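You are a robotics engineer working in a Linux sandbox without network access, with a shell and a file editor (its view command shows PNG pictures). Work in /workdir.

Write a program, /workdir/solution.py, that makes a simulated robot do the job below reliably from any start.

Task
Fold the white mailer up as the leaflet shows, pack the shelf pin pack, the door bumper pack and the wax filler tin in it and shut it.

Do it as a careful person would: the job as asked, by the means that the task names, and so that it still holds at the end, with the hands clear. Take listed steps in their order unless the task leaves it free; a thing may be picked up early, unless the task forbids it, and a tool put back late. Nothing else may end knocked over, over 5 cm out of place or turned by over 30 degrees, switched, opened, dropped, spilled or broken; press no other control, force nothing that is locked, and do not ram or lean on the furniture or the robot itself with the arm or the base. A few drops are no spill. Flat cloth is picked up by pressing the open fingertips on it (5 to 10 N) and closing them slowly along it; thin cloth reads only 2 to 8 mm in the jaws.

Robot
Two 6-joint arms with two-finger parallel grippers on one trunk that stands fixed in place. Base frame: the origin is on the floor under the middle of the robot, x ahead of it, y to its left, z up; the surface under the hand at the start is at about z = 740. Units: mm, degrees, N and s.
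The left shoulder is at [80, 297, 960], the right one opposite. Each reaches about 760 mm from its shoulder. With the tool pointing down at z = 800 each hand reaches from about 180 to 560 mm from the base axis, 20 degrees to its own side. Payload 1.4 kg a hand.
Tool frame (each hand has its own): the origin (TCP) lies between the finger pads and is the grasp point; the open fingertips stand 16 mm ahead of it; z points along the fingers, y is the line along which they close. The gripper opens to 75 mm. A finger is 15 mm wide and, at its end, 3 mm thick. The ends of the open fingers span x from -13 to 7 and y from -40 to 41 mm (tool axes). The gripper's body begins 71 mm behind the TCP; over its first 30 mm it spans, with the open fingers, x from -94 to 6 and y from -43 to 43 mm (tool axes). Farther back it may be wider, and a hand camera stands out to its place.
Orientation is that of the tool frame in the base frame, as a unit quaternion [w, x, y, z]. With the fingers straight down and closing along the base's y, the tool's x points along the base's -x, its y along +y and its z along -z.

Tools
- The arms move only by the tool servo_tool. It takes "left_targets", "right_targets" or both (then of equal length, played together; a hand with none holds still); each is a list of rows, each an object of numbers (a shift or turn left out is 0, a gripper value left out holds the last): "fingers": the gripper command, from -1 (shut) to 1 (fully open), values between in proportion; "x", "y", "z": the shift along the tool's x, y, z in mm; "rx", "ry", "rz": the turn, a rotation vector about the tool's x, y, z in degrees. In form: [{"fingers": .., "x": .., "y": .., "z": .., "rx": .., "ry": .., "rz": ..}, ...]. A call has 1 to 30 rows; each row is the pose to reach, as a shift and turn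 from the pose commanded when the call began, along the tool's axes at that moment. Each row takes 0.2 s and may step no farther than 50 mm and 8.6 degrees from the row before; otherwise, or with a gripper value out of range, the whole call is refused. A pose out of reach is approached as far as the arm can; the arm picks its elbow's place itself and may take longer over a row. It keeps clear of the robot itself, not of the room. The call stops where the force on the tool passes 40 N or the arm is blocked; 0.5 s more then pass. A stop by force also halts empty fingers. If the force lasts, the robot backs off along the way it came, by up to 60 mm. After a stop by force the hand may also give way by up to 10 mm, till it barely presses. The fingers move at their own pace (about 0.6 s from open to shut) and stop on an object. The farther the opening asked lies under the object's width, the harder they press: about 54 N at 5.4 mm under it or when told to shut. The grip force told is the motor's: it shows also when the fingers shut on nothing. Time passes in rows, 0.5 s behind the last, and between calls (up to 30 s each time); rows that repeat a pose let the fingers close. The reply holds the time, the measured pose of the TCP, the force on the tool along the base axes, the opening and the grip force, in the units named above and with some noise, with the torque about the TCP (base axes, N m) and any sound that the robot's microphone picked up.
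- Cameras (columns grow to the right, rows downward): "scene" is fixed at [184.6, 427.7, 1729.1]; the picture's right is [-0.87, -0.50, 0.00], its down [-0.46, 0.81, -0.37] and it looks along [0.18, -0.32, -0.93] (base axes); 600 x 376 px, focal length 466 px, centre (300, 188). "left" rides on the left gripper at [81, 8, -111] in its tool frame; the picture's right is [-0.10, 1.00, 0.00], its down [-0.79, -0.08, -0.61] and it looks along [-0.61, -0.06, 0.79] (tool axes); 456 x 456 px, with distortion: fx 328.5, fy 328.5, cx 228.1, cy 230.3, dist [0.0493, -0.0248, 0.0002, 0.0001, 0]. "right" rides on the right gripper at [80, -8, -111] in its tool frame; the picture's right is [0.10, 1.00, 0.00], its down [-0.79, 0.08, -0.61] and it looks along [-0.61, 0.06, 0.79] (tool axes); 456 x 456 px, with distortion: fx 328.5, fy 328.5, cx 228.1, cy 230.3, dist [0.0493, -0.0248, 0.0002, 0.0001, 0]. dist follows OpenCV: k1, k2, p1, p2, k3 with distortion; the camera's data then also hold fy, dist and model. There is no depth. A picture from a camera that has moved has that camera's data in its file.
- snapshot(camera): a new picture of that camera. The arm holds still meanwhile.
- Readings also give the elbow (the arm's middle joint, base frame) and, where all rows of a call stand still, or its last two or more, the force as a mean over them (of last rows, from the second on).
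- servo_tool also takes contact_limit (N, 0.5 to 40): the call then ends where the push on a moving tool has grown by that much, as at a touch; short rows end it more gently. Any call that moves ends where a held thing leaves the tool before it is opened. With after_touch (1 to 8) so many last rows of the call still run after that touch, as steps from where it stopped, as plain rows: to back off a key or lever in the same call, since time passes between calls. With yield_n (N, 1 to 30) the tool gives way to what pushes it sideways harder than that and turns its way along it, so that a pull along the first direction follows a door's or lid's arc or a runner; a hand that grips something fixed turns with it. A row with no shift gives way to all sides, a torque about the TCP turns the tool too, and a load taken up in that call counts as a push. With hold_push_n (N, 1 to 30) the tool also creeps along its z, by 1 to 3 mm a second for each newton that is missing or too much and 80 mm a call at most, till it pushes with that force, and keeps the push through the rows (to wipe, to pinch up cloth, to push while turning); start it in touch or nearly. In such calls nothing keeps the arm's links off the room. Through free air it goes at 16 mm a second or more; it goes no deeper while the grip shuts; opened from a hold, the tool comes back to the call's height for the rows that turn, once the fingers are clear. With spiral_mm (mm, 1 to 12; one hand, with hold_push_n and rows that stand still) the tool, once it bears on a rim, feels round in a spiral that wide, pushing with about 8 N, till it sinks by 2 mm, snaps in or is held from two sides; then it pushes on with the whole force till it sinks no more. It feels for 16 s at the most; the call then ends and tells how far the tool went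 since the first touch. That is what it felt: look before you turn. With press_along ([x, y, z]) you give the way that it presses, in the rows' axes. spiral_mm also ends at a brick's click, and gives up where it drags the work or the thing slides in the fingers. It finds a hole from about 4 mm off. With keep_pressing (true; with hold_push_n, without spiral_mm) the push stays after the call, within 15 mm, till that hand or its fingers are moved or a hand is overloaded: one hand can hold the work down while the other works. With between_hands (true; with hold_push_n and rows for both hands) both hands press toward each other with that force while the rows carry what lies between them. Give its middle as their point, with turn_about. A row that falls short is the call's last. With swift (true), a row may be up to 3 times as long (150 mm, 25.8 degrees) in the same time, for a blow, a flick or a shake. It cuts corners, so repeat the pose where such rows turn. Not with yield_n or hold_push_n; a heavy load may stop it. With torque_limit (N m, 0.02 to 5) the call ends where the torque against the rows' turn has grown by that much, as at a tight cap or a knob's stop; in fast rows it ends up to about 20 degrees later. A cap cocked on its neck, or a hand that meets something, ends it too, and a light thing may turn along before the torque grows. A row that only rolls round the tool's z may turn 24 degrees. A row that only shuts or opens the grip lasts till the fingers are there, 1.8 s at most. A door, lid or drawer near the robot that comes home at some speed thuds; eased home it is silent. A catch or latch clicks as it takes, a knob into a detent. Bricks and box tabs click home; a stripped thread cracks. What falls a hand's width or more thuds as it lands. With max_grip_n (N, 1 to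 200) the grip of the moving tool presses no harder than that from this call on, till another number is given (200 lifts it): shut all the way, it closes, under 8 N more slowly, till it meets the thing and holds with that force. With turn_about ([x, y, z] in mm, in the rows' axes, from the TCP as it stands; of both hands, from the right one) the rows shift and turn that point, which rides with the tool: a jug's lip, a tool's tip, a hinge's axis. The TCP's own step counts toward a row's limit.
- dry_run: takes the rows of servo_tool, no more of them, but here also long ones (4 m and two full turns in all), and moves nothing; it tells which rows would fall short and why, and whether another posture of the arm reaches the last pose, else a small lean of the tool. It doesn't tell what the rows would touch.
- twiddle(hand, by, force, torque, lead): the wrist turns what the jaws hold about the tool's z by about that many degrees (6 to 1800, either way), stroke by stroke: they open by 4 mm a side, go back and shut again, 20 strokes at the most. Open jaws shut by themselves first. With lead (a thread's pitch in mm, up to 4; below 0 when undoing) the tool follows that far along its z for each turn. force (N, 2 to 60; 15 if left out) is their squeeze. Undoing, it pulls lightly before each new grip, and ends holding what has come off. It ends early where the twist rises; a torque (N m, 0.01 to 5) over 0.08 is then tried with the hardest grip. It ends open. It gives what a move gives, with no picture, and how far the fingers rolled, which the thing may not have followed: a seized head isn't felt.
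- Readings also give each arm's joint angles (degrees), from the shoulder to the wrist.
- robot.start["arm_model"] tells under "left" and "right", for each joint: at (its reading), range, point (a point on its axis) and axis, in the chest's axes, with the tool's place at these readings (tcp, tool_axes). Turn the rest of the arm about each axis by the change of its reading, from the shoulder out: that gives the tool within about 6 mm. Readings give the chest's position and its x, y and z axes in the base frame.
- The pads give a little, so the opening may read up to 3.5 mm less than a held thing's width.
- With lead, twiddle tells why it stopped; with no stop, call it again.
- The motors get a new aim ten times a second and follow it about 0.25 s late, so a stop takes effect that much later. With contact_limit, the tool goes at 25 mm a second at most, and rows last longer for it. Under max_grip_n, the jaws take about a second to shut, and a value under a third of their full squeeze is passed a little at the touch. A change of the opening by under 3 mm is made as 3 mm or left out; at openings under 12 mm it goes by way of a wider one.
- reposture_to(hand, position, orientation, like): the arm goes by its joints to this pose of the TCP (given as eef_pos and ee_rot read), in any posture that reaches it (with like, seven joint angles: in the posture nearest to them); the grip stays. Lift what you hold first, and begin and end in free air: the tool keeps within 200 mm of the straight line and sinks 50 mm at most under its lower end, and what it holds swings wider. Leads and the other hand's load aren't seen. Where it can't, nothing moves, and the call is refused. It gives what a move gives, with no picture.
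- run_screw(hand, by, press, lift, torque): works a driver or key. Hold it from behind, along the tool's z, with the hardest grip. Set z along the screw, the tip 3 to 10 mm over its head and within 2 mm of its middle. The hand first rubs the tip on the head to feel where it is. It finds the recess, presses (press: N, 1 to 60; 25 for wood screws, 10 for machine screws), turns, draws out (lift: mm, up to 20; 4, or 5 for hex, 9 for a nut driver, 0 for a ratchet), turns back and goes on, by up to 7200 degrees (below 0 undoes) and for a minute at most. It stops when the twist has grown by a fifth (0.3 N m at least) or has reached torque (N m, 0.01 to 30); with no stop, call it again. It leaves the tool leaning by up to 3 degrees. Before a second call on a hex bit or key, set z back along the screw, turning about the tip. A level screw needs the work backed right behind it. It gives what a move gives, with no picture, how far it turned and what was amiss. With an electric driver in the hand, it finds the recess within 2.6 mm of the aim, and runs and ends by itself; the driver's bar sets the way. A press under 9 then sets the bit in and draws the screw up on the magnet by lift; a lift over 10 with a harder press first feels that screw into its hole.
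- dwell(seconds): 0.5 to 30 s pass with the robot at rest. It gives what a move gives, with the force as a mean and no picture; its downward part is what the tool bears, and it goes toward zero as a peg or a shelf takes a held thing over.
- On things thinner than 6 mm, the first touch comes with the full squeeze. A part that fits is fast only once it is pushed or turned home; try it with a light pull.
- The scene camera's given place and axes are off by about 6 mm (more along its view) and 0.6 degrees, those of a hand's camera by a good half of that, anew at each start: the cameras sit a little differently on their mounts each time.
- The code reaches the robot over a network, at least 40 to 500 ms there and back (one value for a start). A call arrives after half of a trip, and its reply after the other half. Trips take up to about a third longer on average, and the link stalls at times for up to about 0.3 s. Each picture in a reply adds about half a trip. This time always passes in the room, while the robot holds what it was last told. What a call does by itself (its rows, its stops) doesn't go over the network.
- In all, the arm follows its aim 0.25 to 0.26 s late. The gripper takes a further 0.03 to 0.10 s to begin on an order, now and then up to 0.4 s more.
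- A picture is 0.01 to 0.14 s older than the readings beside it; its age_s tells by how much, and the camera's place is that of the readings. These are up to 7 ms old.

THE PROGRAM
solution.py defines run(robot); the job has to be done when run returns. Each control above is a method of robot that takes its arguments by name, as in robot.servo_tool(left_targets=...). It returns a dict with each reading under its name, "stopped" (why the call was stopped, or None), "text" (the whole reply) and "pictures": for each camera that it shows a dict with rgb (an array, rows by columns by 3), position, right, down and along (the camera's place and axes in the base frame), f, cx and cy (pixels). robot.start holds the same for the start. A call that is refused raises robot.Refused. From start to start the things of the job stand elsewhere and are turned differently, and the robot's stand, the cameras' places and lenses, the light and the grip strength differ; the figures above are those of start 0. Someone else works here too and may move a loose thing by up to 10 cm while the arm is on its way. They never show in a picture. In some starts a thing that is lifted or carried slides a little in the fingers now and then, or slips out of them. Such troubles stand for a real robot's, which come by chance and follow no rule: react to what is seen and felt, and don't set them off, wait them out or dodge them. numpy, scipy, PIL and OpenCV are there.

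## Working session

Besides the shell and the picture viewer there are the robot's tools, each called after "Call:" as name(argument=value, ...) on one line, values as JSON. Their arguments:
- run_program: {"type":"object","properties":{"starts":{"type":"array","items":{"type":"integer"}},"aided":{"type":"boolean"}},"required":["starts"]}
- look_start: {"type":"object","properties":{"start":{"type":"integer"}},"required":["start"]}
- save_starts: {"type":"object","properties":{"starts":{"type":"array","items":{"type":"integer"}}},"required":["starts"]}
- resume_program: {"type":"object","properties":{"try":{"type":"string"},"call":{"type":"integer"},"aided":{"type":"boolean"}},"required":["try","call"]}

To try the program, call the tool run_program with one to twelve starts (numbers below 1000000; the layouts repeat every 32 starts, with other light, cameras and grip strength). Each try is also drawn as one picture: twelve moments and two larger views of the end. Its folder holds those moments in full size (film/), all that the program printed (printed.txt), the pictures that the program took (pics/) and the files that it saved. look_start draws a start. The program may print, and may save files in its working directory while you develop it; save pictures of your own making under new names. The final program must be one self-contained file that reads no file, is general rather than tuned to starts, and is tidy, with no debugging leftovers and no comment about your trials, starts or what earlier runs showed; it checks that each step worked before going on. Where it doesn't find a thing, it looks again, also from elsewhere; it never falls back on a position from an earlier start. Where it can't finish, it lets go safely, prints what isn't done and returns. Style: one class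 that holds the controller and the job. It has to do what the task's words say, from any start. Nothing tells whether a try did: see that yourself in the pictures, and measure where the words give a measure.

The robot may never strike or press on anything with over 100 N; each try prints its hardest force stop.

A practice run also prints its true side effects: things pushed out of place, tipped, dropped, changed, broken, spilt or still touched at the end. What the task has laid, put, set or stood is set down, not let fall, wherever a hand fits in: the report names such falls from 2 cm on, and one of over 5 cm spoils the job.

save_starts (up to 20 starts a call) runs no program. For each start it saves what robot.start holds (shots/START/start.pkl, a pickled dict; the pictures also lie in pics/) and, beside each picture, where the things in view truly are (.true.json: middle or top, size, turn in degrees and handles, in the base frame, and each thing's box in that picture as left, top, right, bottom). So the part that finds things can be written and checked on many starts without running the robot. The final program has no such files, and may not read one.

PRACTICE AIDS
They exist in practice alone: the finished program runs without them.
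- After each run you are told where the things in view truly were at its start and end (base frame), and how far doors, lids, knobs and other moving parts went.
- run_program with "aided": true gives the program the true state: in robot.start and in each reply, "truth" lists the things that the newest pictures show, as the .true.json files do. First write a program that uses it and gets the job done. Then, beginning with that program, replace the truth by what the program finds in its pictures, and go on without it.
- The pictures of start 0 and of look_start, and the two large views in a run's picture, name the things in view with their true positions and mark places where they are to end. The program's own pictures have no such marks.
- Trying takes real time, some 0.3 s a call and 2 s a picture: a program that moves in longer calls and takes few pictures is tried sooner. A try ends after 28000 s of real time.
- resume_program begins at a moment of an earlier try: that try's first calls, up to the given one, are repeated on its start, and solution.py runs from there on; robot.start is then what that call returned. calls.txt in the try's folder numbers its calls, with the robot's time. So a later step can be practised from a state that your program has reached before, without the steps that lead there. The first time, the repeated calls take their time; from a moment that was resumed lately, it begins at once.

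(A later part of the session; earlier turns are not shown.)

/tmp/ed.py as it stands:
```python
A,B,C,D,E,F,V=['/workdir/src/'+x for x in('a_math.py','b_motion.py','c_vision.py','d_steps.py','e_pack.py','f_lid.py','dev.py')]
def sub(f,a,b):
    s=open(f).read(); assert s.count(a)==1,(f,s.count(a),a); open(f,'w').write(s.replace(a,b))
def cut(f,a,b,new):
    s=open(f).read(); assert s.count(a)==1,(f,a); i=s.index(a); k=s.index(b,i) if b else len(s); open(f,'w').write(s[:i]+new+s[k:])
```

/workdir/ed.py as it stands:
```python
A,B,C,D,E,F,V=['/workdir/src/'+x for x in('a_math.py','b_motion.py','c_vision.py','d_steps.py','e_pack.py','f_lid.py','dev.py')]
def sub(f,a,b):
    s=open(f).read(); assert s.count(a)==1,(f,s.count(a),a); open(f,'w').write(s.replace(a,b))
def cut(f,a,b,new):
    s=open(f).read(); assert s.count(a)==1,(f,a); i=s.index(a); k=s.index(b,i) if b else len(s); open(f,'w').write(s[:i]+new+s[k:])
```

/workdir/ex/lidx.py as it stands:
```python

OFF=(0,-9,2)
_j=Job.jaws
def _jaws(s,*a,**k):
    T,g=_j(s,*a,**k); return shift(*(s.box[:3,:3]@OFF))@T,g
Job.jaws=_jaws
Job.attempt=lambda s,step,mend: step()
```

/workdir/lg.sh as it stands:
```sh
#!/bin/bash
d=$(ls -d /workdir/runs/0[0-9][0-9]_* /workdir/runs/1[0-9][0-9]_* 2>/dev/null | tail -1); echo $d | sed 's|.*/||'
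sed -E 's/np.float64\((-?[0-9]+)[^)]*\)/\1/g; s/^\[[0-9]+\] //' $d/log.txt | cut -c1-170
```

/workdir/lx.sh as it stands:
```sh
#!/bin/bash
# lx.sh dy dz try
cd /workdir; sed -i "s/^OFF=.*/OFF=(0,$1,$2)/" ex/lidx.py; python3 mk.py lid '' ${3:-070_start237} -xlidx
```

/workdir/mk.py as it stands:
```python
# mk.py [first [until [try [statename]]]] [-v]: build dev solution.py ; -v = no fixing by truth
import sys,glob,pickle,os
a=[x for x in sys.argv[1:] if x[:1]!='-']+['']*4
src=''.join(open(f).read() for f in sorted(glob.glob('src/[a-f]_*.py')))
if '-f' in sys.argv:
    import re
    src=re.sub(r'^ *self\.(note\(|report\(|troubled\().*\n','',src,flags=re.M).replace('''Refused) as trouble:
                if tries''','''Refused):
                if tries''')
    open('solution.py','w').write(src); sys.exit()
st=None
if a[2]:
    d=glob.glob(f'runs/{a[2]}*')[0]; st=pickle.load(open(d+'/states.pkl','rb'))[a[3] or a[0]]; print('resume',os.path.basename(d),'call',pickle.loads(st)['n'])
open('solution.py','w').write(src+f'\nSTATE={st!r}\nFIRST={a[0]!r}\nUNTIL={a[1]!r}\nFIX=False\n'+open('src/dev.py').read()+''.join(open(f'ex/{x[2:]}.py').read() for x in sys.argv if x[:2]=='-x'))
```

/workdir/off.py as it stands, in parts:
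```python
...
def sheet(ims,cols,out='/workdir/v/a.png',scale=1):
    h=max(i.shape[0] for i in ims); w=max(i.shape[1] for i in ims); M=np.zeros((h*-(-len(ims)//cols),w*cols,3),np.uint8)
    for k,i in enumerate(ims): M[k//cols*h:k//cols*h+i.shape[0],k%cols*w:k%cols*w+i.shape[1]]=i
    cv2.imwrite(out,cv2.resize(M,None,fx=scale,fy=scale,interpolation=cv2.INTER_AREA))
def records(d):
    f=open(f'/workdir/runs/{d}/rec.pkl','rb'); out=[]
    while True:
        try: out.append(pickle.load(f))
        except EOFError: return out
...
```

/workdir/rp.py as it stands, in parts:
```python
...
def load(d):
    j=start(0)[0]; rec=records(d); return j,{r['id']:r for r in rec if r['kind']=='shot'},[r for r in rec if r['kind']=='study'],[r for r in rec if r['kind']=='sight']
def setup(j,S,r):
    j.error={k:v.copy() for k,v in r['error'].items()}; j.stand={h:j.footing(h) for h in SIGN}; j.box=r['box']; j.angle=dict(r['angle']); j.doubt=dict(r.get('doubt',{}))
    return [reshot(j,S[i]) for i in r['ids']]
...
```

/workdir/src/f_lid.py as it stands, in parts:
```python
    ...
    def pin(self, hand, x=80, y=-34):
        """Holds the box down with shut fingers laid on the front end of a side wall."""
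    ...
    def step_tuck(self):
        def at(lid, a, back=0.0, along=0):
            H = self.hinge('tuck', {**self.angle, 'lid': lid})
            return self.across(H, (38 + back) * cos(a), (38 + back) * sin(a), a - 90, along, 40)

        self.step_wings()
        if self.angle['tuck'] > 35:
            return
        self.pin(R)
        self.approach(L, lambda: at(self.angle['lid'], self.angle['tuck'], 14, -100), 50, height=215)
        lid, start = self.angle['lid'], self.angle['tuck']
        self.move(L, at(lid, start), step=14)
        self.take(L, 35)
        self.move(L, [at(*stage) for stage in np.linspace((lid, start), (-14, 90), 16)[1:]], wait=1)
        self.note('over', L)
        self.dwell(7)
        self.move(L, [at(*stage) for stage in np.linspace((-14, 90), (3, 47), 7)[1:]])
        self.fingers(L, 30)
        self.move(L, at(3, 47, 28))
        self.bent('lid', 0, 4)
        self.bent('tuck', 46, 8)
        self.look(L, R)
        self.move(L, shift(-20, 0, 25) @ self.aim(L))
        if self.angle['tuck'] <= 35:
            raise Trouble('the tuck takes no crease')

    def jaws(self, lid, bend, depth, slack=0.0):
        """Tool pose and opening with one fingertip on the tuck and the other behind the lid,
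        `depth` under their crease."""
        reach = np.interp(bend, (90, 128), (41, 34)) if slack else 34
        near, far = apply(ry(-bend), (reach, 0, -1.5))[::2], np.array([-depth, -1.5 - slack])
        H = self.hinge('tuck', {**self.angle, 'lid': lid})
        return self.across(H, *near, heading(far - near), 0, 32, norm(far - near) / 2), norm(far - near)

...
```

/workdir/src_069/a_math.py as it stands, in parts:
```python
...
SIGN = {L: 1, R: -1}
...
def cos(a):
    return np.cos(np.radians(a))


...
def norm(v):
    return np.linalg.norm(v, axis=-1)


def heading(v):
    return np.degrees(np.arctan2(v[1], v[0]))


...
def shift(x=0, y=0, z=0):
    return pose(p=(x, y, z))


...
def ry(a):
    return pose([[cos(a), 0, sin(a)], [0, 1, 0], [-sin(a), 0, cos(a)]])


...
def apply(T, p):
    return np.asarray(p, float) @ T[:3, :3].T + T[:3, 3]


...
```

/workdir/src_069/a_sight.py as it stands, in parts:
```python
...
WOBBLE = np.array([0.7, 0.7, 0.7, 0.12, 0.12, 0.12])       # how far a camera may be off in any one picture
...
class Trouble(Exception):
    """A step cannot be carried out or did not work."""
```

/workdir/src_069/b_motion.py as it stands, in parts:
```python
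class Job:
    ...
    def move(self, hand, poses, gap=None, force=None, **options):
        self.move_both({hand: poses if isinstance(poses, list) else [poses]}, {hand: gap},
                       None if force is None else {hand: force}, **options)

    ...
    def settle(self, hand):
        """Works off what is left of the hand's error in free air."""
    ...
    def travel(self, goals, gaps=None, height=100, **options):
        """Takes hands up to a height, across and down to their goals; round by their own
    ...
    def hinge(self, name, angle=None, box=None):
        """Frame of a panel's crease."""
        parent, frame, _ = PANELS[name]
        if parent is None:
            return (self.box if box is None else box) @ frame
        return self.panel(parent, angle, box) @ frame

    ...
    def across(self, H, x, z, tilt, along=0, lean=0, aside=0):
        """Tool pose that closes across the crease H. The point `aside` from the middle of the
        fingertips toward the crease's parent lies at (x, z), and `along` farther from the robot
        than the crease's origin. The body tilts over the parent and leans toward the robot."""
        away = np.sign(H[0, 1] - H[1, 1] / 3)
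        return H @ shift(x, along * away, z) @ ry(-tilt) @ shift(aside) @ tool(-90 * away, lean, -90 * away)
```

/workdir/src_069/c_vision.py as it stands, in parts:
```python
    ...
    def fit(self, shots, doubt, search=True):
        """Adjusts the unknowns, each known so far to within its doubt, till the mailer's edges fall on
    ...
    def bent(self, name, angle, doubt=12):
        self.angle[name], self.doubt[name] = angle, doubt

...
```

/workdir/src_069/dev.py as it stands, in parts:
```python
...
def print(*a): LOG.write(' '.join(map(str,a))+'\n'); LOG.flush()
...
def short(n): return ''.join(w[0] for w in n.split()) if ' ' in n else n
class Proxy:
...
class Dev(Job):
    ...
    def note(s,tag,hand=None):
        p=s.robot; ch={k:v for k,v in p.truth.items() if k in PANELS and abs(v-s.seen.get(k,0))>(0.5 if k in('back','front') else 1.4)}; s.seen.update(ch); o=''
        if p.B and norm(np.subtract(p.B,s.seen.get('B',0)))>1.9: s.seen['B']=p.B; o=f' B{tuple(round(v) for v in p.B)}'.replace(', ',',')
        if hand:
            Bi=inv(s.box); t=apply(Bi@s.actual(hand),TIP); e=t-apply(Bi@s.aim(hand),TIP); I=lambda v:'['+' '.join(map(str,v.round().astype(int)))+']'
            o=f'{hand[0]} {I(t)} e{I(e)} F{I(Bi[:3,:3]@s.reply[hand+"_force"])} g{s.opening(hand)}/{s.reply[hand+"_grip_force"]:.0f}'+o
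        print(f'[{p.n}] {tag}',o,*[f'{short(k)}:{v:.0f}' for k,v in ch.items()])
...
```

```bash
cd /workdir; ./lg.sh; ./lx.sh -9 2 070_start1014
```

```text
078_start1014
== lid [639] t=1256
(10, 49, -26, 14) l [6 44 217] e[6 3 11] F[0 3 1] g44.2/0 B(379,34,-93,0) lid:4 tuck:46
(12, 72, -12, 15) l [5 40 200] e[5 4 11] F[1 3 2] g55.4/0 lid:12 tuck:55
(12, 90, 0, 15) l [5 38 191] e[5 0 13] F[0 2 5] g58.4/0 tuck:80
(13, 105, 11, 12) l [6 37 185] e[6 -1 19] F[-2 -1 8] g51.4/0 tuck:95
(15, 120, 23, 6) l [6 40 180] e[6 3 25] F[-2 -4 8] g39.4/0 lid:9 tuck:111
(18, 135, 35) l [6 38 159] e[6 2 14] F[-1 -3 3] g29.4/2 lid:4 tuck:136
(18, 140, 36) l [6 39 157] e[6 2 13] F[-1 -2 3] g26.6/2 tuck:141
(36, 132, 36) l [7 23 145] e[7 11 18] F[1 2 3] g30.1/2 lid:14 tuck:143
(62, 128, 36) l [9 -7 113] e[9 4 19] F[1 2 3] g31.7/2 B(377,34,-93,0) lid:42 tuck:145
(74, 112, 36) l [8 -21 84] e[8 -1 9] F[0 3 4] g42.2/3 lid:64 tuck:133
closed in l [-3 -22 74] e[7 -5 7] F[2 1 0] g41.9/2 B(382,42,-94,0) lid:73 tuck:129
released l [-8 -38 83] e[1 7 7] F[0 0 2] g58.1/0 B(376,47,-94,0) tuck:103
down l [-7 -43 67] e[2 6 6] F[0 1 4] g58.1/0 front:89 lid:90 tuck:90
pressed l [-10 -42 64] e[-1 7 3] F[-2 -3 16] g57.9/0
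look step_lid 0.83 
== end [670] t=1316
resume 070_start1014 call 637
```

Call:
resume_program(try="070_start1014", call=637, aided=true)

```text
start 1014: the program ran to its end; ended at 1319 s after 34 calls; force stops 0; side effects: none; picture: runs/079_start1014/film.png
truly, at the start (base frame, mm): white mailer middle [391.0, 195.0, 741.0], turned -118.0 degrees; shelf pin pack middle [437.0, -78.0, 749.0], turned 46.0 degrees; white mailer inside top [394.0, 193.0, 743.0], turned -118.0 degrees; door bumper pack middle [349.0, -131.0, 748.0], turned 93.0 degrees; wax filler tin middle [672.0, -63.0, 749.0], turned 55.0 degrees; spin cap middle [320.0, -511.0, 755.0], turned 0.0 degrees; spin cap middle [320.0, -445.0, 755.0], turned 0.0 degrees; blue square tile middle [335.0, -350.0, 745.0], turned -90.0 degrees; white mailer right front ear middle [254.0, 135.0, 741.0], turned to -0.0 degrees (shut 90.0, open 0.0); yellow square tile middle [413.0, -350.0, 745.0], turned -90.0 degrees; setting board middle [505.0, -545.0, 766.0], turned -90.0 degrees; white mailer front wall middle [308.0, 239.0, 741.0], turned to 0.0 degrees (shut 90.0, open 0.0); white mailer right outer wall middle [332.0, 84.0, 741.0], turned to 0.0 degrees (shut 90.0, open 0.0); white mailer right wall top middle [315.0, 52.0, 741.0], turned to 0.0 degrees (shut 90.0, open 0.0); yellow square tile middle [491.0, -350.0, 745.0], turned -90.0 degrees; white mailer right inner wall middle [298.0, 21.0, 741.0], turned to 0.0 degrees (shut 90.0, open 0.0)
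truly, at the end (base frame, mm): spin cap middle [320.0, -511.0, 755.0], turned 0.0 degrees; spin cap middle [320.0, -445.0, 755.0], turned 0.0 degrees; blue square tile middle [335.0, -350.0, 745.0], turned -90.0 degrees; yellow square tile middle [413.0, -350.0, 745.0], turned -90.0 degrees; teal oblong tile middle [345.0, -735.0, 745.0], turned 0.0 degrees; setting board middle [505.0, -545.0, 766.0], turned -90.0 degrees; yellow square tile middle [491.0, -350.0, 745.0], turned -90.0 degrees; black liner middle [450.0, -280.0, 747.0], turned 0.0 degrees; white oblong tile middle [345.0, -813.0, 745.0], turned 0.0 degrees; black liner middle [450.0, -235.0, 747.0], turned 0.0 degrees
truly, parts that move: white mailer right front ear turns from 90 (shut) to 0 (open) degrees: -0 at the start, -0 to 90 on the way, 89.5 at the end; white mailer front wall turns from 90 (shut) to 0 (open) degrees: 0 at the start, 0 to 89.8 on the way, 89.4 at the end; white mailer right outer wall turns from 90 (shut) to 0 (open) degrees: 0 at the start, 0 to 90.4 on the way, 89.6 at the end; white mailer right wall top turns from 90 (shut) to 0 (open) degrees: 0 at the start, 0 to 82.2 on the way, 82.1 at the end; white mailer right inner wall turns from 90 (shut) to 0 (open) degrees: 0 at the start, 0 to 97.2 on the way, 97.2 at the end; white mailer right back ear turns from 90 (shut) to 0 (open) degrees: 90 at the start, 90 to 90 on the way, 90 at the end; white mailer right lid wing turns from 90 (shut) to 0 (open) degrees: 89.9 at the start, 89.8 to 89.9 on the way, 89.8 at the end; white mailer tuck flap turns from 90 (shut) to 0 (open) degrees: 41.9 at the start, 41.9 to 128 on the way, 88.3 at the end
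```

```bash
cd /workdir; ./lg.sh
```

```text
079_start1014
== lid [639] t=1256
(10, 49, -26, 14) l [5 22 218] e[5 4 6] F[1 3 1] g44.2/0 B(379,34,-93,0) lid:7 tuck:50
(12, 72, -12, 15) l [5 12 199] e[5 0 4] F[1 2 2] g55.4/0 lid:11 tuck:69
(12, 90, 0, 15) l [5 11 187] e[5 -2 4] F[0 1 4] g58.4/0 tuck:83
(13, 105, 11, 12) l [5 10 174] e[5 -4 1] F[0 -1 3] g50.2/0 tuck:98
(15, 120, 23, 6) l [5 15 168] e[5 2 7] F[-1 -2 3] g39.0/0 lid:13 tuck:107
  [651] !! stopped in row 5 (left hand): the held thing left the tool; the comman 
(18, 135, 35) l [5 22 166] e[5 10 15] F[0 0 5] g27.5/2 tuck:118
(18, 140, 36) l [6 25 162] e[6 12 13] F[0 -1 4] g27.2/1 lid:11 tuck:128
(36, 132, 36) l [5 -2 144] e[5 10 10] F[1 3 4] g31.7/3 lid:28 tuck:125
(62, 128, 36) l [4 -36 107] e[4 -1 7] F[0 1 3] g31.7/3 B(376,36,-93,0) lid:57 tuck:120
(74, 112, 36) l [-1 -48 78] e[-1 -4 -2] F[0 1 3] g41.8/1 B(376,39,-94,0) lid:74 tuck:102
closed in l [-1 -46 77] e[-3 -9 -8] F[0 -1 0] g41.8/0
released l [-5 -43 83] e[-7 -2 -5] F[-1 -2 2] g59.0/0 B(378,39,-94,0)
down l [-5 -44 69] e[-6 1 -4] F[-1 0 3] g59.0/0 lid:89 tuck:90
pressed l [-5 -44 65] e[-7 0 -7] F[-2 -1 15] g58.9/0 lid:91 tuck:88
look step_lid 0.83 
== end [671] t=1318
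```

```bash
cd /workdir; python3 - <<'E'
from ed import *
sub(F,"""        reach = np.interp(bend, (90, 128), (41, 34)) if slack else 34
        near, far = apply(ry(-bend), (reach, 0, -1.5))[::2]""","""        near, far = apply(ry(-bend), (34 + slack / 2, 0, -1.5))[::2]""")
sub(D if 0 else F,"""        self.bent('lid', 0, 4)
        self.bent('tuck', 46, 8)""","""        self.bent('lid', 3, 4)
        self.bent('tuck', 43, 8)""")
E
cat > ex/lidy.py <<'E'

OFF=(0,26,-6)
_j=Job.jaws
def _jaws(s,*a,**k):
    T,g=_j(s,*a,**k); return (shift(*(s.box[:3,:3]@OFF)) if not getattr(Job,'hit',0) else np.eye(4))@T,g
Job.jaws=_jaws
_t=Dev.troubled
def _tr(s,t):
    Job.hit=1; _t(s,t)
Dev.troubled=_tr
E
python3 mk.py lid '' 070_start1014 -xlidy
```

```text
resume 070_start1014 call 637
```

Call:
resume_program(try="070_start1014", call=637, aided=true)

```text
start 1014: the program ran to its end; ended at 1404 s after 87 calls; force stops 0; side effects: none; picture: runs/080_start1014/film.png
truly, at the start (base frame, mm): white mailer middle [391.0, 195.0, 741.0], turned -118.0 degrees; shelf pin pack middle [437.0, -78.0, 749.0], turned 46.0 degrees; white mailer inside top [394.0, 193.0, 743.0], turned -118.0 degrees; door bumper pack middle [349.0, -131.0, 748.0], turned 93.0 degrees; wax filler tin middle [672.0, -63.0, 749.0], turned 55.0 degrees; spin cap middle [320.0, -511.0, 755.0], turned 0.0 degrees; spin cap middle [320.0, -445.0, 755.0], turned 0.0 degrees; blue square tile middle [335.0, -350.0, 745.0], turned -90.0 degrees; white mailer right front ear middle [254.0, 135.0, 741.0], turned to -0.0 degrees (shut 90.0, open 0.0); yellow square tile middle [413.0, -350.0, 745.0], turned -90.0 degrees; setting board middle [505.0, -545.0, 766.0], turned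 -90.0 degrees; white mailer front wall middle [308.0, 239.0, 741.0], turned to 0.0 degrees (shut 90.0, open 0.0); white mailer right outer wall middle [332.0, 84.0, 741.0], turned to 0.0 degrees (shut 90.0, open 0.0); white mailer right wall top middle [315.0, 52.0, 741.0], turned to 0.0 degrees (shut 90.0, open 0.0); yellow square tile middle [491.0, -350.0, 745.0], turned -90.0 degrees; white mailer right inner wall middle [298.0, 21.0, 741.0], turned to 0.0 degrees (shut 90.0, open 0.0)
truly, at the end (base frame, mm): spin cap middle [320.0, -511.0, 755.0], turned 0.0 degrees; spin cap middle [320.0, -445.0, 755.0], turned 0.0 degrees; blue square tile middle [335.0, -350.0, 745.0], turned -90.0 degrees; yellow square tile middle [413.0, -350.0, 745.0], turned -90.0 degrees; teal oblong tile middle [345.0, -735.0, 745.0], turned 0.0 degrees; setting board middle [505.0, -545.0, 766.0], turned -90.0 degrees; black liner middle [450.0, -280.0, 747.0], turned 0.0 degrees; yellow square tile middle [491.0, -350.0, 745.0], turned -90.0 degrees; white oblong tile middle [345.0, -813.0, 745.0], turned 0.0 degrees; black liner middle [450.0, -235.0, 747.0], turned 0.0 degrees; white oblong tile middle [473.0, -735.0, 745.0], turned 0.0 degrees
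truly, parts that move: white mailer right front ear turns from 90 (shut) to 0 (open) degrees: -0 at the start, -0 to 90 on the way, 89.5 at the end; white mailer front wall turns from 90 (shut) to 0 (open) degrees: 0 at the start, 0 to 89.8 on the way, 89.3 at the end; white mailer right outer wall turns from 90 (shut) to 0 (open) degrees: 0 at the start, 0 to 90.4 on the way, 89.6 at the end; white mailer right wall top turns from 90 (shut) to 0 (open) degrees: 0 at the start, 0 to 82.1 on the way, 82.1 at the end; white mailer right inner wall turns from 90 (shut) to 0 (open) degrees: 0 at the start, 0 to 97.2 on the way, 97.2 at the end; white mailer right back ear turns from 90 (shut) to 0 (open) degrees: 90 at the start, 90 to 90 on the way, 90 at the end; white mailer right lid wing turns from 90 (shut) to 0 (open) degrees: 89.9 at the start, 89.8 to 89.9 on the way, 89.8 at the end; white mailer tuck flap turns from 90 (shut) to 0 (open) degrees: 41.9 at the start, 41.9 to 136.8 on the way, 88.5 at the end
```

```bash
cd /workdir; ./lg.sh
```

```text
080_start1014
== lid [639] t=1256
(10, 49, -26, 14) l [6 55 211] e[6 3 7] F[1 3 1] g44.2/0 B(379,34,-93,0) lid:4
(12, 72, -12, 15) l [6 51 196] e[6 4 8] F[1 4 2] g56.3/0 lid:13 tuck:52
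(12, 90, 0, 15) l [7 55 190] e[7 6 15] F[1 4 5] g59.0/0 lid:15 tuck:47
(13, 105, 11, 12) l [7 54 190] e[7 6 26] F[-3 0 12] g53.0/0 lid:14
(15, 120, 23, 6) l [6 67 191] e[6 19 38] F[-2 -2 11] g40.5/0 lid:5
  [649] TROUBLE the lid does not follow the hand @ follow:1824 lower_lid:1838 step_lid:1859
then l [6 67 191] e[6 19 38] F[-2 -2 11] g40.5/0
then r [79 -35 67] e[-1 1 -2] F[0 -1 9] g0.0/6
look recover 0.72 e[ 1.4  3.  -0.5] lid=5(+0~2)? tuck=47(+0~2)? rw=91(+0~2)? lw=89(+0~20)?  B(367,24,-92,0) lid:3
look recover 0.76 lid=5(+2~2) tuck=46(-2~2) rw=88(-2~2) lw=90(-0~2) 
look recover 0.76 
look pin 0.60 e[1.5 2.8 0.1] 
pinned r [82 -30 67] e[2 4 -2] F[0 -1 9] g0.0/34
(10, 53, -24, 14) l [4 29 213] e[4 5 7] F[1 2 2] g46.6/0 lid:9 tuck:50
(12, 72, -12, 15) l [4 21 198] e[4 2 5] F[0 1 1] g55.5/0 lid:13 tuck:67
(12, 90, 0, 15) l [5 20 188] e[5 0 8] F[0 -1 5] g58.6/0 tuck:81
(13, 105, 11, 12) l [4 20 173] e[4 -1 4] F[-1 0 5] g52.5/0 lid:14 tuck:102
(15, 120, 23, 6) l [5 20 164] e[5 -1 6] F[-1 -3 4] g40.8/0 tuck:115
  [704] !! stopped in row 6 (left hand): the held thing left the tool; the comman 
(18, 135, 35) l [5 28 160] e[5 8 12] F[0 1 4] g28.6/2 lid:11 tuck:130
(18, 140, 36) l [5 28 158] e[5 7 11] F[0 -2 4] g25.8/1 tuck:136
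(36, 132, 36) l [5 9 142] e[5 13 12] F[0 4 4] g30.1/2 lid:24
(62, 128, 36) l [5 -22 108] e[5 3 10] F[0 0 4] g33.3/3 lid:52 tuck:131
(74, 112, 36) l [4 -36 80] e[4 -1 2] F[0 2 3] g40.2/2 lid:72 tuck:116
closed in l [-4 -37 74] e[-3 -5 -6] F[1 0 1] g40.3/1 B(369,31,-92,0) lid:77 tuck:109
released l [-5 -39 84] e[-4 6 -1] F[-1 -2 2] g57.9/0 lid:73 tuck:102
down l [-5 -42 66] e[-4 5 -3] F[0 0 3] g57.8/0 lid:91 tuck:89
pressed l [-7 -42 64] e[-6 6 -5] F[-1 -2 15] g57.8/0
look step_lid 0.84  B(367,32,-92,0)
== end [724] t=1404
```

```bash
cd /workdir; cp src/f_lid.py /tmp/f_new.py; cat > ex/lidz.py <<'E'

OFF=(0,9,-3)
_l=Job.lower_lid
def _low(s):
    if getattr(Job,'hit',0): return _l(s)
    Job.hit=1
    def jaws(lid,bend,depth,slack=0.0):
        near, far = apply(ry(-bend), (34, 0, -1.5))[::2], np.array([-depth, -1.5 - slack])
        H = s.hinge('tuck', {**s.angle, 'lid': lid})
        return shift(*(s.box[:3,:3]@OFF))@s.across(H, *near, heading(far - near), 0, 32, norm(far - near) / 2), norm(far - near)
    def follow(down,*stages):
        poses, gaps = zip(*(jaws(*st) for st in stages))
        s.bent('lid', max(lid, 0.6 * stages[-1][0] - 8)); s.bent('tuck', max(bend, 0.6 * stages[-1][1] - 16))
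        s.move(L, list(poses), gap=list(gaps), force=(0, 0, -down), step=5, swing=3, wait=1); s.note(f'{stages[-1]}', L)
    s.pin(R)
    lid, bend = s.angle['lid'], s.angle['tuck']
    first = (bend, -34 * cos(bend), 14)
    T, gap = jaws(lid, *first)
    s.travel({L: shift(-50, 0, 48) @ T}, {L: gap}, 215, max_grip_n=40); s.settle(L)
    s.move(L, [shift(-16, 0, 43) @ T, shift(z=14) @ T], step=14); s.settle(L)
    follow(0, (2, *first), (10, bend + 8, -34 * cos(bend + 8), 14))
    follow(2, (12, 72, -10, 15), (12, 90, 0, 15), (13, 105, 11, 12), (15, 120, 23, 6), (18, 135, 35), (18, 140, 36))
    follow(2, (26, 136, 36), (36, 132, 36))
    raise Trouble('injected')
Job.lower_lid=_low
E
python3 mk.py lid '' 070_start1014 -xlidz
```

```text
resume 070_start1014 call 637
```

Call:
resume_program(try="070_start1014", call=637, aided=true)

```text
start 1014: the program ran to its end; ended at 1423 s after 94 calls; force stops 0; side effects: none; picture: runs/081_start1014/film.png
truly, at the start (base frame, mm): white mailer middle [391.0, 195.0, 741.0], turned -118.0 degrees; shelf pin pack middle [437.0, -78.0, 749.0], turned 46.0 degrees; white mailer inside top [394.0, 193.0, 743.0], turned -118.0 degrees; door bumper pack middle [349.0, -131.0, 748.0], turned 93.0 degrees; wax filler tin middle [672.0, -63.0, 749.0], turned 55.0 degrees; spin cap middle [320.0, -511.0, 755.0], turned 0.0 degrees; spin cap middle [320.0, -445.0, 755.0], turned 0.0 degrees; blue square tile middle [335.0, -350.0, 745.0], turned -90.0 degrees; white mailer right front ear middle [254.0, 135.0, 741.0], turned to -0.0 degrees (shut 90.0, open 0.0); yellow square tile middle [413.0, -350.0, 745.0], turned -90.0 degrees; setting board middle [505.0, -545.0, 766.0], turned -90.0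 degrees; white mailer front wall middle [308.0, 239.0, 741.0], turned to 0.0 degrees (shut 90.0, open 0.0); white mailer right outer wall middle [332.0, 84.0, 741.0], turned to 0.0 degrees (shut 90.0, open 0.0); white mailer right wall top middle [315.0, 52.0, 741.0], turned to 0.0 degrees (shut 90.0, open 0.0); yellow square tile middle [491.0, -350.0, 745.0], turned -90.0 degrees; white mailer right inner wall middle [298.0, 21.0, 741.0], turned to 0.0 degrees (shut 90.0, open 0.0)
truly, at the end (base frame, mm): spin cap middle [320.0, -511.0, 755.0], turned 0.0 degrees; spin cap middle [320.0, -445.0, 755.0], turned 0.0 degrees; blue square tile middle [335.0, -350.0, 745.0], turned -90.0 degrees; yellow square tile middle [413.0, -350.0, 745.0], turned -90.0 degrees; teal oblong tile middle [345.0, -735.0, 745.0], turned 0.0 degrees; setting board middle [505.0, -545.0, 766.0], turned -90.0 degrees; yellow square tile middle [491.0, -350.0, 745.0], turned -90.0 degrees; black liner middle [450.0, -280.0, 747.0], turned 0.0 degrees; white oblong tile middle [345.0, -813.0, 745.0], turned 0.0 degrees; black liner middle [450.0, -235.0, 747.0], turned 0.0 degrees
truly, parts that move: white mailer right front ear turns from 90 (shut) to 0 (open) degrees: -0 at the start, -0 to 90 on the way, 89.6 at the end; white mailer front wall turns from 90 (shut) to 0 (open) degrees: 0 at the start, 0 to 89.8 on the way, 89.4 at the end; white mailer right outer wall turns from 90 (shut) to 0 (open) degrees: 0 at the start, 0 to 90.4 on the way, 89.6 at the end; white mailer right wall top turns from 90 (shut) to 0 (open) degrees: 0 at the start, 0 to 82.1 on the way, 82 at the end; white mailer right inner wall turns from 90 (shut) to 0 (open) degrees: 0 at the start, 0 to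 97.3 on the way, 97.3 at the end; white mailer right back ear turns from 90 (shut) to 0 (open) degrees: 90 at the start, 90 to 90 on the way, 90 at the end; white mailer right lid wing turns from 90 (shut) to 0 (open) degrees: 89.9 at the start, 89.9 to 90.7 on the way, 89.9 at the end; white mailer tuck flap turns from 90 (shut) to 0 (open) degrees: 41.9 at the start, 41.9 to 138 on the way, 96.5 at the end
```

```bash
cd /workdir; ./lg.sh
```

```text
081_start1014
== lid [639] t=1256
(10, 49, -22, 14) l [4 44 207] e[4 3 5] F[1 3 1] g40.2/0 B(379,34,-93,0) lid:6 tuck:46
(18, 140, 36) l [5 1 158] e[5 -31 13] F[-1 -8 8] g27.0/4 back:90 lid:32 tuck:103
(36, 132, 36) l [6 -21 138] e[6 -28 9] F[-1 -2 8] g30.2/2 lid:47 tuck:99
  [648] TROUBLE injected @ _low:2100 step_lid:1859
then l [6 -21 138] e[6 -28 9] F[-1 -2 8] g30.2/2
then r [79 -35 67] e[-1 1 -2] F[0 -2 9] g0.0/6
look recover 0.66 e[ 0.6  2.8 -0.2] lid=25(+0~2)? tuck=63(+0~20)? rw=90(+0~20)? lw=89(+0~20)?  B(374,25,-93,0) lid:23 tuck:56
look recover 0.66 e[ 0.7  2.8 -0.2] lid=25(+0~2)? tuck=63(+0~20)? rw=90(+0~20)? lw=89(+0~20)? 
look recover 0.70 e[0.4 2.8 0.1] lid=25(+0~2)? tuck=63(+0~20)? rw=90(+0~20)? lw=89(+0~20)? 
look recover 0.72 e[ 0.3  2.8 -0.3] lid=25(+0~2)? tuck=63(+0~20)? rw=90(+0~20)? lw=89(+0~20)? 
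look recover 0.78 e[-0.6  2.4 -0.1] lid=25(+1~2) tuck=56(+0~2) rw=92(+2~2) lw=89(-0~20) 
look recover 0.77 e[-0.7  2.5 -0.2] lw=89(-0~20) 
look recover 0.72 e[-0.1  2.6  0.1] lw=89(-0~20) 
look recover 0.73 lw=89(-0~20) 
look recover 0.71 e[-0.3  2.9 -0.1] lw=94(+4~2) 
look pin 0.55 e[ 0.3  2.7 -0.3] lw=94(+4~2) 
pinned r [81 -34 67] e[1 0 -2] F[-1 -1 9] g0.0/30
(10, 62, -19, 14) l [4 -19 187] e[4 2 7] F[1 1 0] g50.6/0 lid:30
(12, 72, -12, 15) l [3 -25 174] e[3 -3 3] F[0 0 2] g56.3/0 lid:35 tuck:66
(12, 90, 0, 15) l [2 -22 155] e[2 -6 -5] F[1 -1 3] g56.5/0 lid:37 tuck:85
(13, 105, 11, 12) l [2 -20 143] e[2 -9 -6] F[2 -2 3] g53.4/0 lid:39 tuck:98
(15, 120, 23, 6) l [2 -18 134] e[2 -9 -4] F[0 -3 3] g40.6/0 tuck:109
  [710] !! stopped in row 6 (left hand): the held thing left the tool; the comman 
(18, 135, 35) l [2 -8 134] e[2 -4 3] F[-2 -5 4] g28.6/3 tuck:126
  [712] !! stopped in row 2 (left hand): the held thing left the tool; the comman 
(18, 140, 36) l [3 -2 134] e[3 0 4] F[0 -2 5] g25.4/2 lid:38 tuck:138
(36, 132, 36) l [2 0 133] e[2 4 2] F[0 -4 2] g29.1/2 tuck:135
(62, 128, 36) l [1 -22 103] e[1 4 5] F[1 1 2] g31.8/3 back:91 lid:57 tuck:133
(74, 112, 36) l [0 -32 78] e[0 3 0] F[0 2 2] g39.8/3 lid:73 tuck:117
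closed in l [-1 -37 74] e[-2 0 -4] F[-1 -1 3] g40.5/2 B(375,27,-93,0) lid:76 tuck:109
released l [-5 -38 81] e[-6 12 -1] F[0 -2 2] g58.1/0 lid:75 tuck:101
down l [-5 -42 65] e[-5 12 -2] F[-1 -2 6] g57.9/0 front:89 lid:91 tuck:89
pressed l [-7 -40 64] e[-8 13 -3] F[-3 -4 17] g57.8/0
look step_lid 0.77 lid=91(+9~0) tuck=88(-8~0) lw=94(+4~2)  lid:82 tuck:96
== end [731] t=1422
```

```bash
cd /workdir; cat shw.py | head -20; python3 - <<'E'
from off import *
S=[r for r in records('081_start1014') if r['kind']=='shot'][-2:]
ims=[cv2.imdecode(r['p']['rgb'],1)[...,::-1] for r in S]
ims[0]=cv2.resize(ims[0][130:330,180:420],None,fx=2.3,fy=2.3,interpolation=cv2.INTER_CUBIC)
f=sorted(glob.glob('runs/081_start1014/film/*'))
print(f[-3:])
sheet(ims+[cv2.imread(f[-1])],3)
E
```

```text
# shw.py DIR call,call.. [scale] : raw recorded pictures
from off import *
rec=records(sys.argv[1]); want=[int(c) for c in sys.argv[2].split(',')]; ims=[]
for r in rec:
    if r['kind']=='shot' and r['id'][0] in want:
        im=cv2.imdecode(r['p']['rgb'],1)[...,::-1].copy()
        if r['cam']=='scene' and r['B']:
            p=r['p']; C=Job.given(p); uv=apply(inv(C),[*r['B'][:2],800]); uv=uv[:2]/uv[2]*p['f']+(p['cx'],p['cy']); im=cv2.resize(cv2.getRectSubPix(im,(228,228),tuple(map(float,uv))),None,fx=2,fy=2,interpolation=cv2.INTER_CUBIC)
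        cv2.putText(im,str(r['id']),(3,14),0,.5,(0,255,255),1); ims.append(im)
sheet(ims,min(4,len(ims)),scale=float(sys.argv[3]) if len(sys.argv)>3 else .8)
['runs/081_start1014/film/09_1348s.png', 'runs/081_start1014/film/10_1415s.png', 'runs/081_start1014/film/11_1423s.png']
```

View /workdir/v/a.png

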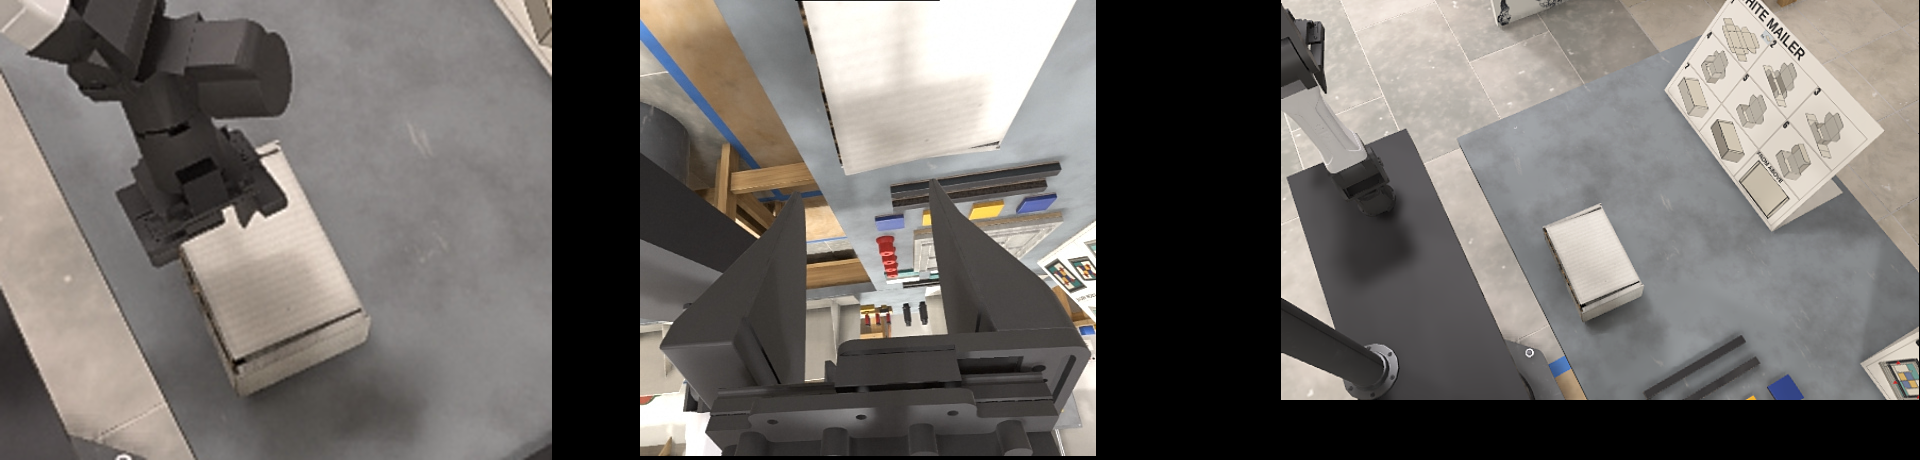

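```bash
cd /workdir; cat >> ex/lidz.py <<'E'
_c=Proxy.eat
def _eat(s,r):
    _c(s,r)
    if s.truth.get('lid',0)>78 and 'time_s' in r: print(f"   t={r['time_s']:.1f}",*[f"{short(k)}={s.truth.get(k)}" for k in ('lid','tuck','left wing','right wing','front','back')],np.round(r['left_eef_pos']))
Proxy.eat=_eat
E
python3 mk.py lid '' 070_start1014 -xlidz
```

```text
resume 070_start1014 call 637
```

Call:
resume_program(try="070_start1014", call=637, aided=true)

```text
start 1014: the program ran to its end; ended at 1558 s after 167 calls; force stops 0; side effects: none; picture: runs/082_start1014/film.png
truly, at the start (base frame, mm): white mailer middle [391.0, 195.0, 741.0], turned -118.0 degrees; shelf pin pack middle [437.0, -78.0, 749.0], turned 46.0 degrees; white mailer inside top [394.0, 193.0, 743.0], turned -118.0 degrees; door bumper pack middle [349.0, -131.0, 748.0], turned 93.0 degrees; wax filler tin middle [672.0, -63.0, 749.0], turned 55.0 degrees; spin cap middle [320.0, -511.0, 755.0], turned 0.0 degrees; spin cap middle [320.0, -445.0, 755.0], turned 0.0 degrees; blue square tile middle [335.0, -350.0, 745.0], turned -90.0 degrees; white mailer right front ear middle [254.0, 135.0, 741.0], turned to -0.0 degrees (shut 90.0, open 0.0); yellow square tile middle [413.0, -350.0, 745.0], turned -90.0 degrees; setting board middle [505.0, -545.0, 766.0], turned -90.0 degrees; white mailer front wall middle [308.0, 239.0, 741.0], turned to 0.0 degrees (shut 90.0, open 0.0); white mailer right outer wall middle [332.0, 84.0, 741.0], turned to 0.0 degrees (shut 90.0, open 0.0); white mailer right wall top middle [315.0, 52.0, 741.0], turned to 0.0 degrees (shut 90.0, open 0.0); yellow square tile middle [491.0, -350.0, 745.0], turned -90.0 degrees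; white mailer right inner wall middle [298.0, 21.0, 741.0], turned to 0.0 degrees (shut 90.0, open 0.0)
truly, at the end (base frame, mm): spin cap middle [320.0, -511.0, 755.0], turned 0.0 degrees; spin cap middle [320.0, -445.0, 755.0], turned 0.0 degrees; blue square tile middle [335.0, -350.0, 745.0], turned -90.0 degrees; yellow square tile middle [413.0, -350.0, 745.0], turned -90.0 degrees; teal oblong tile middle [345.0, -735.0, 745.0], turned 0.0 degrees; setting board middle [505.0, -545.0, 766.0], turned -90.0 degrees; black liner middle [450.0, -280.0, 747.0], turned 0.0 degrees; yellow square tile middle [491.0, -350.0, 745.0], turned -90.0 degrees; white oblong tile middle [345.0, -813.0, 745.0], turned 0.0 degrees; black liner middle [450.0, -235.0, 747.0], turned 0.0 degrees
truly, parts that move: white mailer right front ear turns from 90 (shut) to 0 (open) degrees: -0 at the start, -0 to 90 on the way, 89.6 at the end; white mailer front wall turns from 90 (shut) to 0 (open) degrees: 0 at the start, 0 to 91.2 on the way, 89.4 at the end; white mailer right outer wall turns from 90 (shut) to 0 (open) degrees: 0 at the start, 0 to 90.4 on the way, 89.6 at the end; white mailer right wall top turns from 90 (shut) to 0 (open) degrees: 0 at the start, 0 to 82.2 on the way, 82 at the end; white mailer right inner wall turns from 90 (shut) to 0 (open) degrees: 0 at the start, 0 to 97.3 on the way, 97.3 at the end; white mailer right back ear turns from 90 (shut) to 0 (open) degrees: 90 at the start, 89.6 to 90 on the way, 89.6 at the end; white mailer right lid wing turns from 90 (shut) to 0 (open) degrees: 89.9 at the start, 89.3 to 91.7 on the way, 89.9 at the end; white mailer tuck flap turns from 90 (shut) to 0 (open) degrees: 41.9 at the start, 41.9 to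 129.1 on the way, 88.3 at the end
```

```bash
cd /workdir; ./lg.sh | tail -26
```

```text
look open_lid 0.71 lid=13(+1~2) tuck=63(-0~2) rw=100(+10~2) lw=94(+4~2)  back:90 lid:12 tuck:64
(10, 71, -13, 14) l [3 3 195] e[3 -1 8] F[0 2 1] g53.8/0 lid:19 tuck:68
(12, 72, -12, 15) l [3 -6 186] e[3 -6 0] F[2 3 1] g56.6/0 lid:24 tuck:71
(12, 90, 0, 15) l [2 -6 170] e[2 -10 -4] F[0 0 4] g56.6/0 lid:26 tuck:87
(13, 105, 11, 12) l [2 -6 158] e[2 -12 -4] F[1 -2 2] g53.8/1 lid:28 tuck:98
(15, 120, 23, 6) l [2 -3 151] e[2 -10 0] F[0 -4 2] g41.0/0 tuck:110
(18, 135, 35) l [2 2 150] e[2 -5 9] F[-1 -4 3] g28.8/4 tuck:122
  [785] !! stopped in row 2 (left hand): the held thing left the tool; the comman 
(18, 140, 36) l [2 4 148] e[2 -5 8] F[0 -2 4] g26.1/2 lid:30 tuck:129
(36, 132, 36) l [1 -7 135] e[1 -3 4] F[1 2 3] g30.1/2 lid:38 tuck:127
(62, 128, 36) l [1 -29 99] e[1 -3 1] F[1 1 1] g32.2/3 B(402,21,-97,0) lid:62 tuck:124
(74, 112, 36) l [0 -37 77] e[0 -2 -1] F[1 1 2] g41.9/2 B(404,22,-97,0) lid:74 tuck:106
closed in l [-1 -37 76] e[-3 -5 -6] F[1 0 0] g41.8/2 tuck:104
released l [-7 -41 85] e[-8 4 -2] F[-1 -2 0] g59.0/0 tuck:102
   t=1538.5 lid=88.0 tuck=91.6 lw=89.8 rw=89.9 front=89.4 back=90.0 [360.  46. 822.]
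down l [-6 -44 70] e[-8 4 -1] F[-1 -1 4] g58.9/0 front:89 lid:88 tuck:92
   t=1540.2 lid=91.2 tuck=88.4 lw=89.8 rw=89.9 front=89.3 back=90.0 [360.  46. 817.]
   t=1542.3 lid=91.4 tuck=88.2 lw=89.8 rw=89.9 front=89.3 back=90.0 [361.  48. 816.]
pressed l [-8 -43 65] e[-10 5 -7] F[0 -3 13] g58.9/0 lid:91 tuck:88
   t=1544.9 lid=91.3 tuck=88.3 lw=89.8 rw=89.9 front=89.4 back=90.0 [364.  42. 900.]
   t=1548.5 lid=91.3 tuck=88.3 lw=89.8 rw=89.9 front=89.4 back=90.0 [365.  42. 900.]
   t=1550.1 lid=91.3 tuck=88.3 lw=89.8 rw=89.9 front=89.4 back=90.0 [364.  42. 900.]
look step_lid 0.86 rw=100(+10~2) lw=94(+4~2) 
   t=1555.3 lid=91.3 tuck=88.3 lw=89.8 rw=89.9 front=89.4 back=90.0 [271. 397. 959.]
   t=1558.0 lid=91.3 tuck=88.3 lw=89.8 rw=89.9 front=89.4 back=90.0 [ 46. 512. 961.]
== end [804] t=1558
```

```bash
cd /workdir; ./lg.sh | head -n -26 | grep -v "^look recover" | cut -c1-150 | tail -38
```

```text
082_start1014
== lid [639] t=1256
(10, 49, -22, 14) l [5 43 212] e[5 2 9] F[2 5 1] g40.2/0 B(379,34,-93,0) lid:5 tuck:44
(18, 140, 36) l [7 10 171] e[7 -22 26] F[-1 -4 11] g27.0/3 lid:27 tuck:72
(36, 132, 36) l [8 -19 149] e[8 -26 19] F[-3 -2 11] g30.2/2 back:90 lid:47 tuck:64
  [648] TROUBLE injected @ _low:2100 step_lid:1859
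then l [8 -19 149] e[8 -26 19] F[-3 -2 11] g30.2/2
then r [79 -35 67] e[-1 1 -2] F[0 -1 8] g0.0/6
look pin 0.52 e[ 1.   2.6 -0.3] 
pinned r [81 -34 67] e[1 0 -2] F[1 0 11] g0.0/3
(10, 56, -22, 14) l [3 -17 192] e[3 4 8] F[0 2 0] g49.4/0 lid:31
(12, 72, -12, 15) l [3 -24 168] e[3 -3 -4] F[0 0 2] g56.5/0 back:91 lid:42 tuck:56
(12, 90, 0, 15) l [2 -22 155] e[2 -7 -5] F[2 -2 4] g56.5/0 lid:43 tuck:74
(13, 105, 11, 12) l [3 -23 144] e[3 -11 -6] F[1 -2 5] g53.6/0 back:90 lid:47 tuck:87
(15, 120, 23, 6) l [3 -21 135] e[3 -13 -5] F[-2 -5 4] g41.0/0 B(377,25,-94,0) back:89 tuck:99
(18, 135, 35) l [3 -16 133] e[3 -12 2] F[-3 -6 5] g29.4/4 tuck:109
(18, 140, 36) l [3 -15 131] e[3 -13 1] F[-1 -6 6] g27.0/3 tuck:116
(36, 132, 36) l [3 -14 130] e[3 -10 0] F[-1 -4 4] g30.6/3 tuck:113
(62, 128, 36) l [1 -33 99] e[1 -7 1] F[0 -1 3] g34.7/1 B(390,24,-94,0) lid:66 tuck:87
   t=1381.5 lid=79.3 tuck=69.7 lw=89.8 rw=89.9 front=89.8 back=89.4 [330.  45. 815.]
(74, 112, 36) l [-1 -42 73] e[-1 -7 -5] F[1 1 2] g41.9/0 lid:79 tuck:70
closed in l [-2 -36 77] e[-6 -10 -9] F[-1 -4 2] g41.9/0 B(397,24,-95,0) lid:77
released l [0 -35 87] e[-4 4 -4] F[0 -2 1] g57.8/1 lid:74 tuck:64
   t=1389.5 lid=85.4 tuck=55.8 lw=89.8 rw=89.9 front=90.1 back=89.4 [338.  43. 826.]
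down l [0 -40 74] e[-4 3 -2] F[-2 -2 4] g57.8/0 lid:85 tuck:56
   t=1391.3 lid=86.3 tuck=50.7 lw=89.8 rw=89.9 front=90.8 back=89.4 [339.  44. 824.]
   t=1393.3 lid=87.0 tuck=42.9 lw=89.8 rw=89.9 front=91.2 back=89.4 [339.  45. 822.]
pressed l [-2 -39 70] e[-6 4 -5] F[-1 -3 15] g57.6/0 front:91 lid:87 tuck:43
look step_lid 0.40 e[-3.6  3.1  0.2] lid=91(+38~0) tuck=88(+37~0)  lid:54 tuck:51
  [722] TROUBLE the lid does not stay shut @ step_lid:1877
then l [5 -52 148] e[0 8 2] F[1 2 -1] g57.8/0 back:91
then r [531 -158 203] e[0 0 3] F[1 2 -1] g0.0/3
look pin 0.79 e[ 0.6  3.4 -0. ] rw=100(+10~2) lw=94(+4~2) 
pinned r [83 -55 67] e[0 -1 -2] F[-1 -1 7] g0.0/3
look open_lid 0.82 e[-1.9  2.6  0.2] rw=100(+10~2) lw=94(+4~2) 
opened l [13 98 207] e[0 -4 -5] F[2 3 3] g74.9/0 B(400,22,-97,0) front:91 back:89 lid:-11 tuck:45
```

```bash
cd /workdir; grep -h "look step_lid" runs/0[5-8]*/log.txt | grep -o "lid=91([^)]*)" | sort | uniq -c; cat > t82.py <<'E'
from rp import *
for d in ['runs/081_start1014']+sorted(glob.glob('runs/070_*')+glob.glob('runs/068_*')):
    j,S,T,_=load(d[5:])
    r=[r for r in T if r['who']=='step_lid'][-1]; o=''
    for lid in (91,87,83,78):
        shots=setup(j,S,r); j.angle.update(lid=lid,tuck=179-lid); j.doubt={}
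        wob={i: WOBBLE if s.camera in SIGN else WOBBLE * (2, 2, 4, 0.3, 0.3, 0.3) for i,s in enumerate(shots)}
        f=j.fit(shots,{'box':(8,8,3),**wob}); o+=f' {lid}:{f.met.mean():.2f}({f.met.sum()})'
    shots=setup(j,S,r); j.doubt={}; j.angle['lid']=87
    f=j.fit(shots,{'box':(8,8,3),**wob,'lid':6})
    print(d[5:],o,f"fit {j.angle['lid']:.1f}~{f.left['lid'][0]:.1f} {f.met.mean():.2f}",'true',r['truth'].get('lid'))
E
python3 t82.py
```

```text
      1 lid=91(+10~2)
      2 lid=91(+38~0)
      1 lid=91(+44~2)
      1 lid=91(+9~0)
081_start1014  91:0.77(247) 87:0.74(261) 83:0.85(293) 78:0.76(247) fit 83.0~0.3 0.82 true 82.1
068_start217  91:0.60(119) 87:0.75(168) 83:0.65(145) 78:0.70(148) fit 82.3~0.2 0.70 true 91.1
068_start218  91:0.85(203) 87:0.78(208) 83:0.81(220) 78:0.77(196) fit 85.1~0.2 0.82 true 91.0
068_start219  91:0.69(151) 87:0.69(169) 83:0.62(163) 78:0.62(152) fit 85.3~0.2 0.65 true 91.1
068_start220  91:0.75(167) 87:0.71(165) 83:0.70(177) 78:0.66(150) fit 85.0~0.2 0.74 true 91.0
068_start221  91:0.75(169) 87:0.72(181) 83:0.75(190) 78:0.70(166) fit 85.5~0.2 0.77 true 91.0
068_start222  91:0.67(146) 87:0.67(158) 83:0.69(166) 78:0.66(151) fit 85.4~0.2 0.71 true 91.0
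068_start223  91:0.77(183) 87:0.72(195) 83:0.72(187) 78:0.70(173) fit 93.0~0.9 0.75 true 91.2
068_start224  91:0.76(195) 87:0.74(213) 83:0.77(215) 78:0.75(196) fit 84.3~0.3 0.77 true 91.1
068_start225  91:0.85(204) 87:0.79(208) 83:0.79(213) 78:0.75(189) fit 93.0~1.0 0.83 true 91.2
068_start226  91:0.86(271) 87:0.81(275) 83:0.83(281) 78:0.79(253) fit 93.4~1.0 0.85 true 91.1
068_start227  91:0.83(196) 87:0.77(204) 83:0.71(208) 78:0.78(196) fit 85.3~0.3 0.77 true 91.0
068_start228  91:0.81(203) 87:0.79(220) 83:0.79(220) 78:0.75(200) fit 94.5~1.1 0.80 true 91.1
070_start1014  91:0.84(256) 87:0.80(263) 83:0.80(260) 78:0.78(244) fit 94.5~1.1 0.82 true 91.2
070_start231  91:0.84(238) 87:0.80(243) 83:0.78(240) 78:0.74(217) fit 85.2~0.2 0.76 true 91.0
070_start232  91:0.77(155) 87:0.75(170) 83:0.78(176) 78:0.74(155) fit 85.7~0.2 0.79 true 91.1
070_start233  91:0.77(189) 87:0.76(203) 83:0.78(206) 78:0.70(161) fit 85.5~0.2 0.80 true 91.1
070_start234  91:0.85(216) 87:0.79(223) 83:0.81(226) 78:0.79(210) fit 85.6~0.2 0.83 true 91.1
070_start235  91:0.80(185) 87:0.75(191) 83:0.77(197) 78:0.72(175) fit 85.1~0.3 0.78 true 91.1
070_start236  91:0.76(154) 87:0.74(170) 83:0.67(184) 78:0.75(160) fit 85.8~0.2 0.78 true 91.2
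070_start237  91:0.84(262) 87:0.80(276) 83:0.82(282) 78:0.79(231) fit 85.8~0.2 0.82 true 91.1
070_start238  91:0.82(160) 87:0.73(164) 83:0.77(174) 78:0.73(156) fit 85.1~0.2 0.77 true 91.1
070_start239  91:0.69(137) 87:0.70(154) 83:0.65(150) 78:0.72(172) fit 85.2~0.2 0.69 true 91.1
070_start246  91:0.70(130) 87:0.80(170) 83:0.69(145) 78:0.66(135) fit 87.4~0.2 0.77 true 91.2
070_start278  91:0.71(154) 87:0.72(174) 83:0.67(164) 78:0.71(170) fit 87.2~0.2 0.70 true 91.2
```

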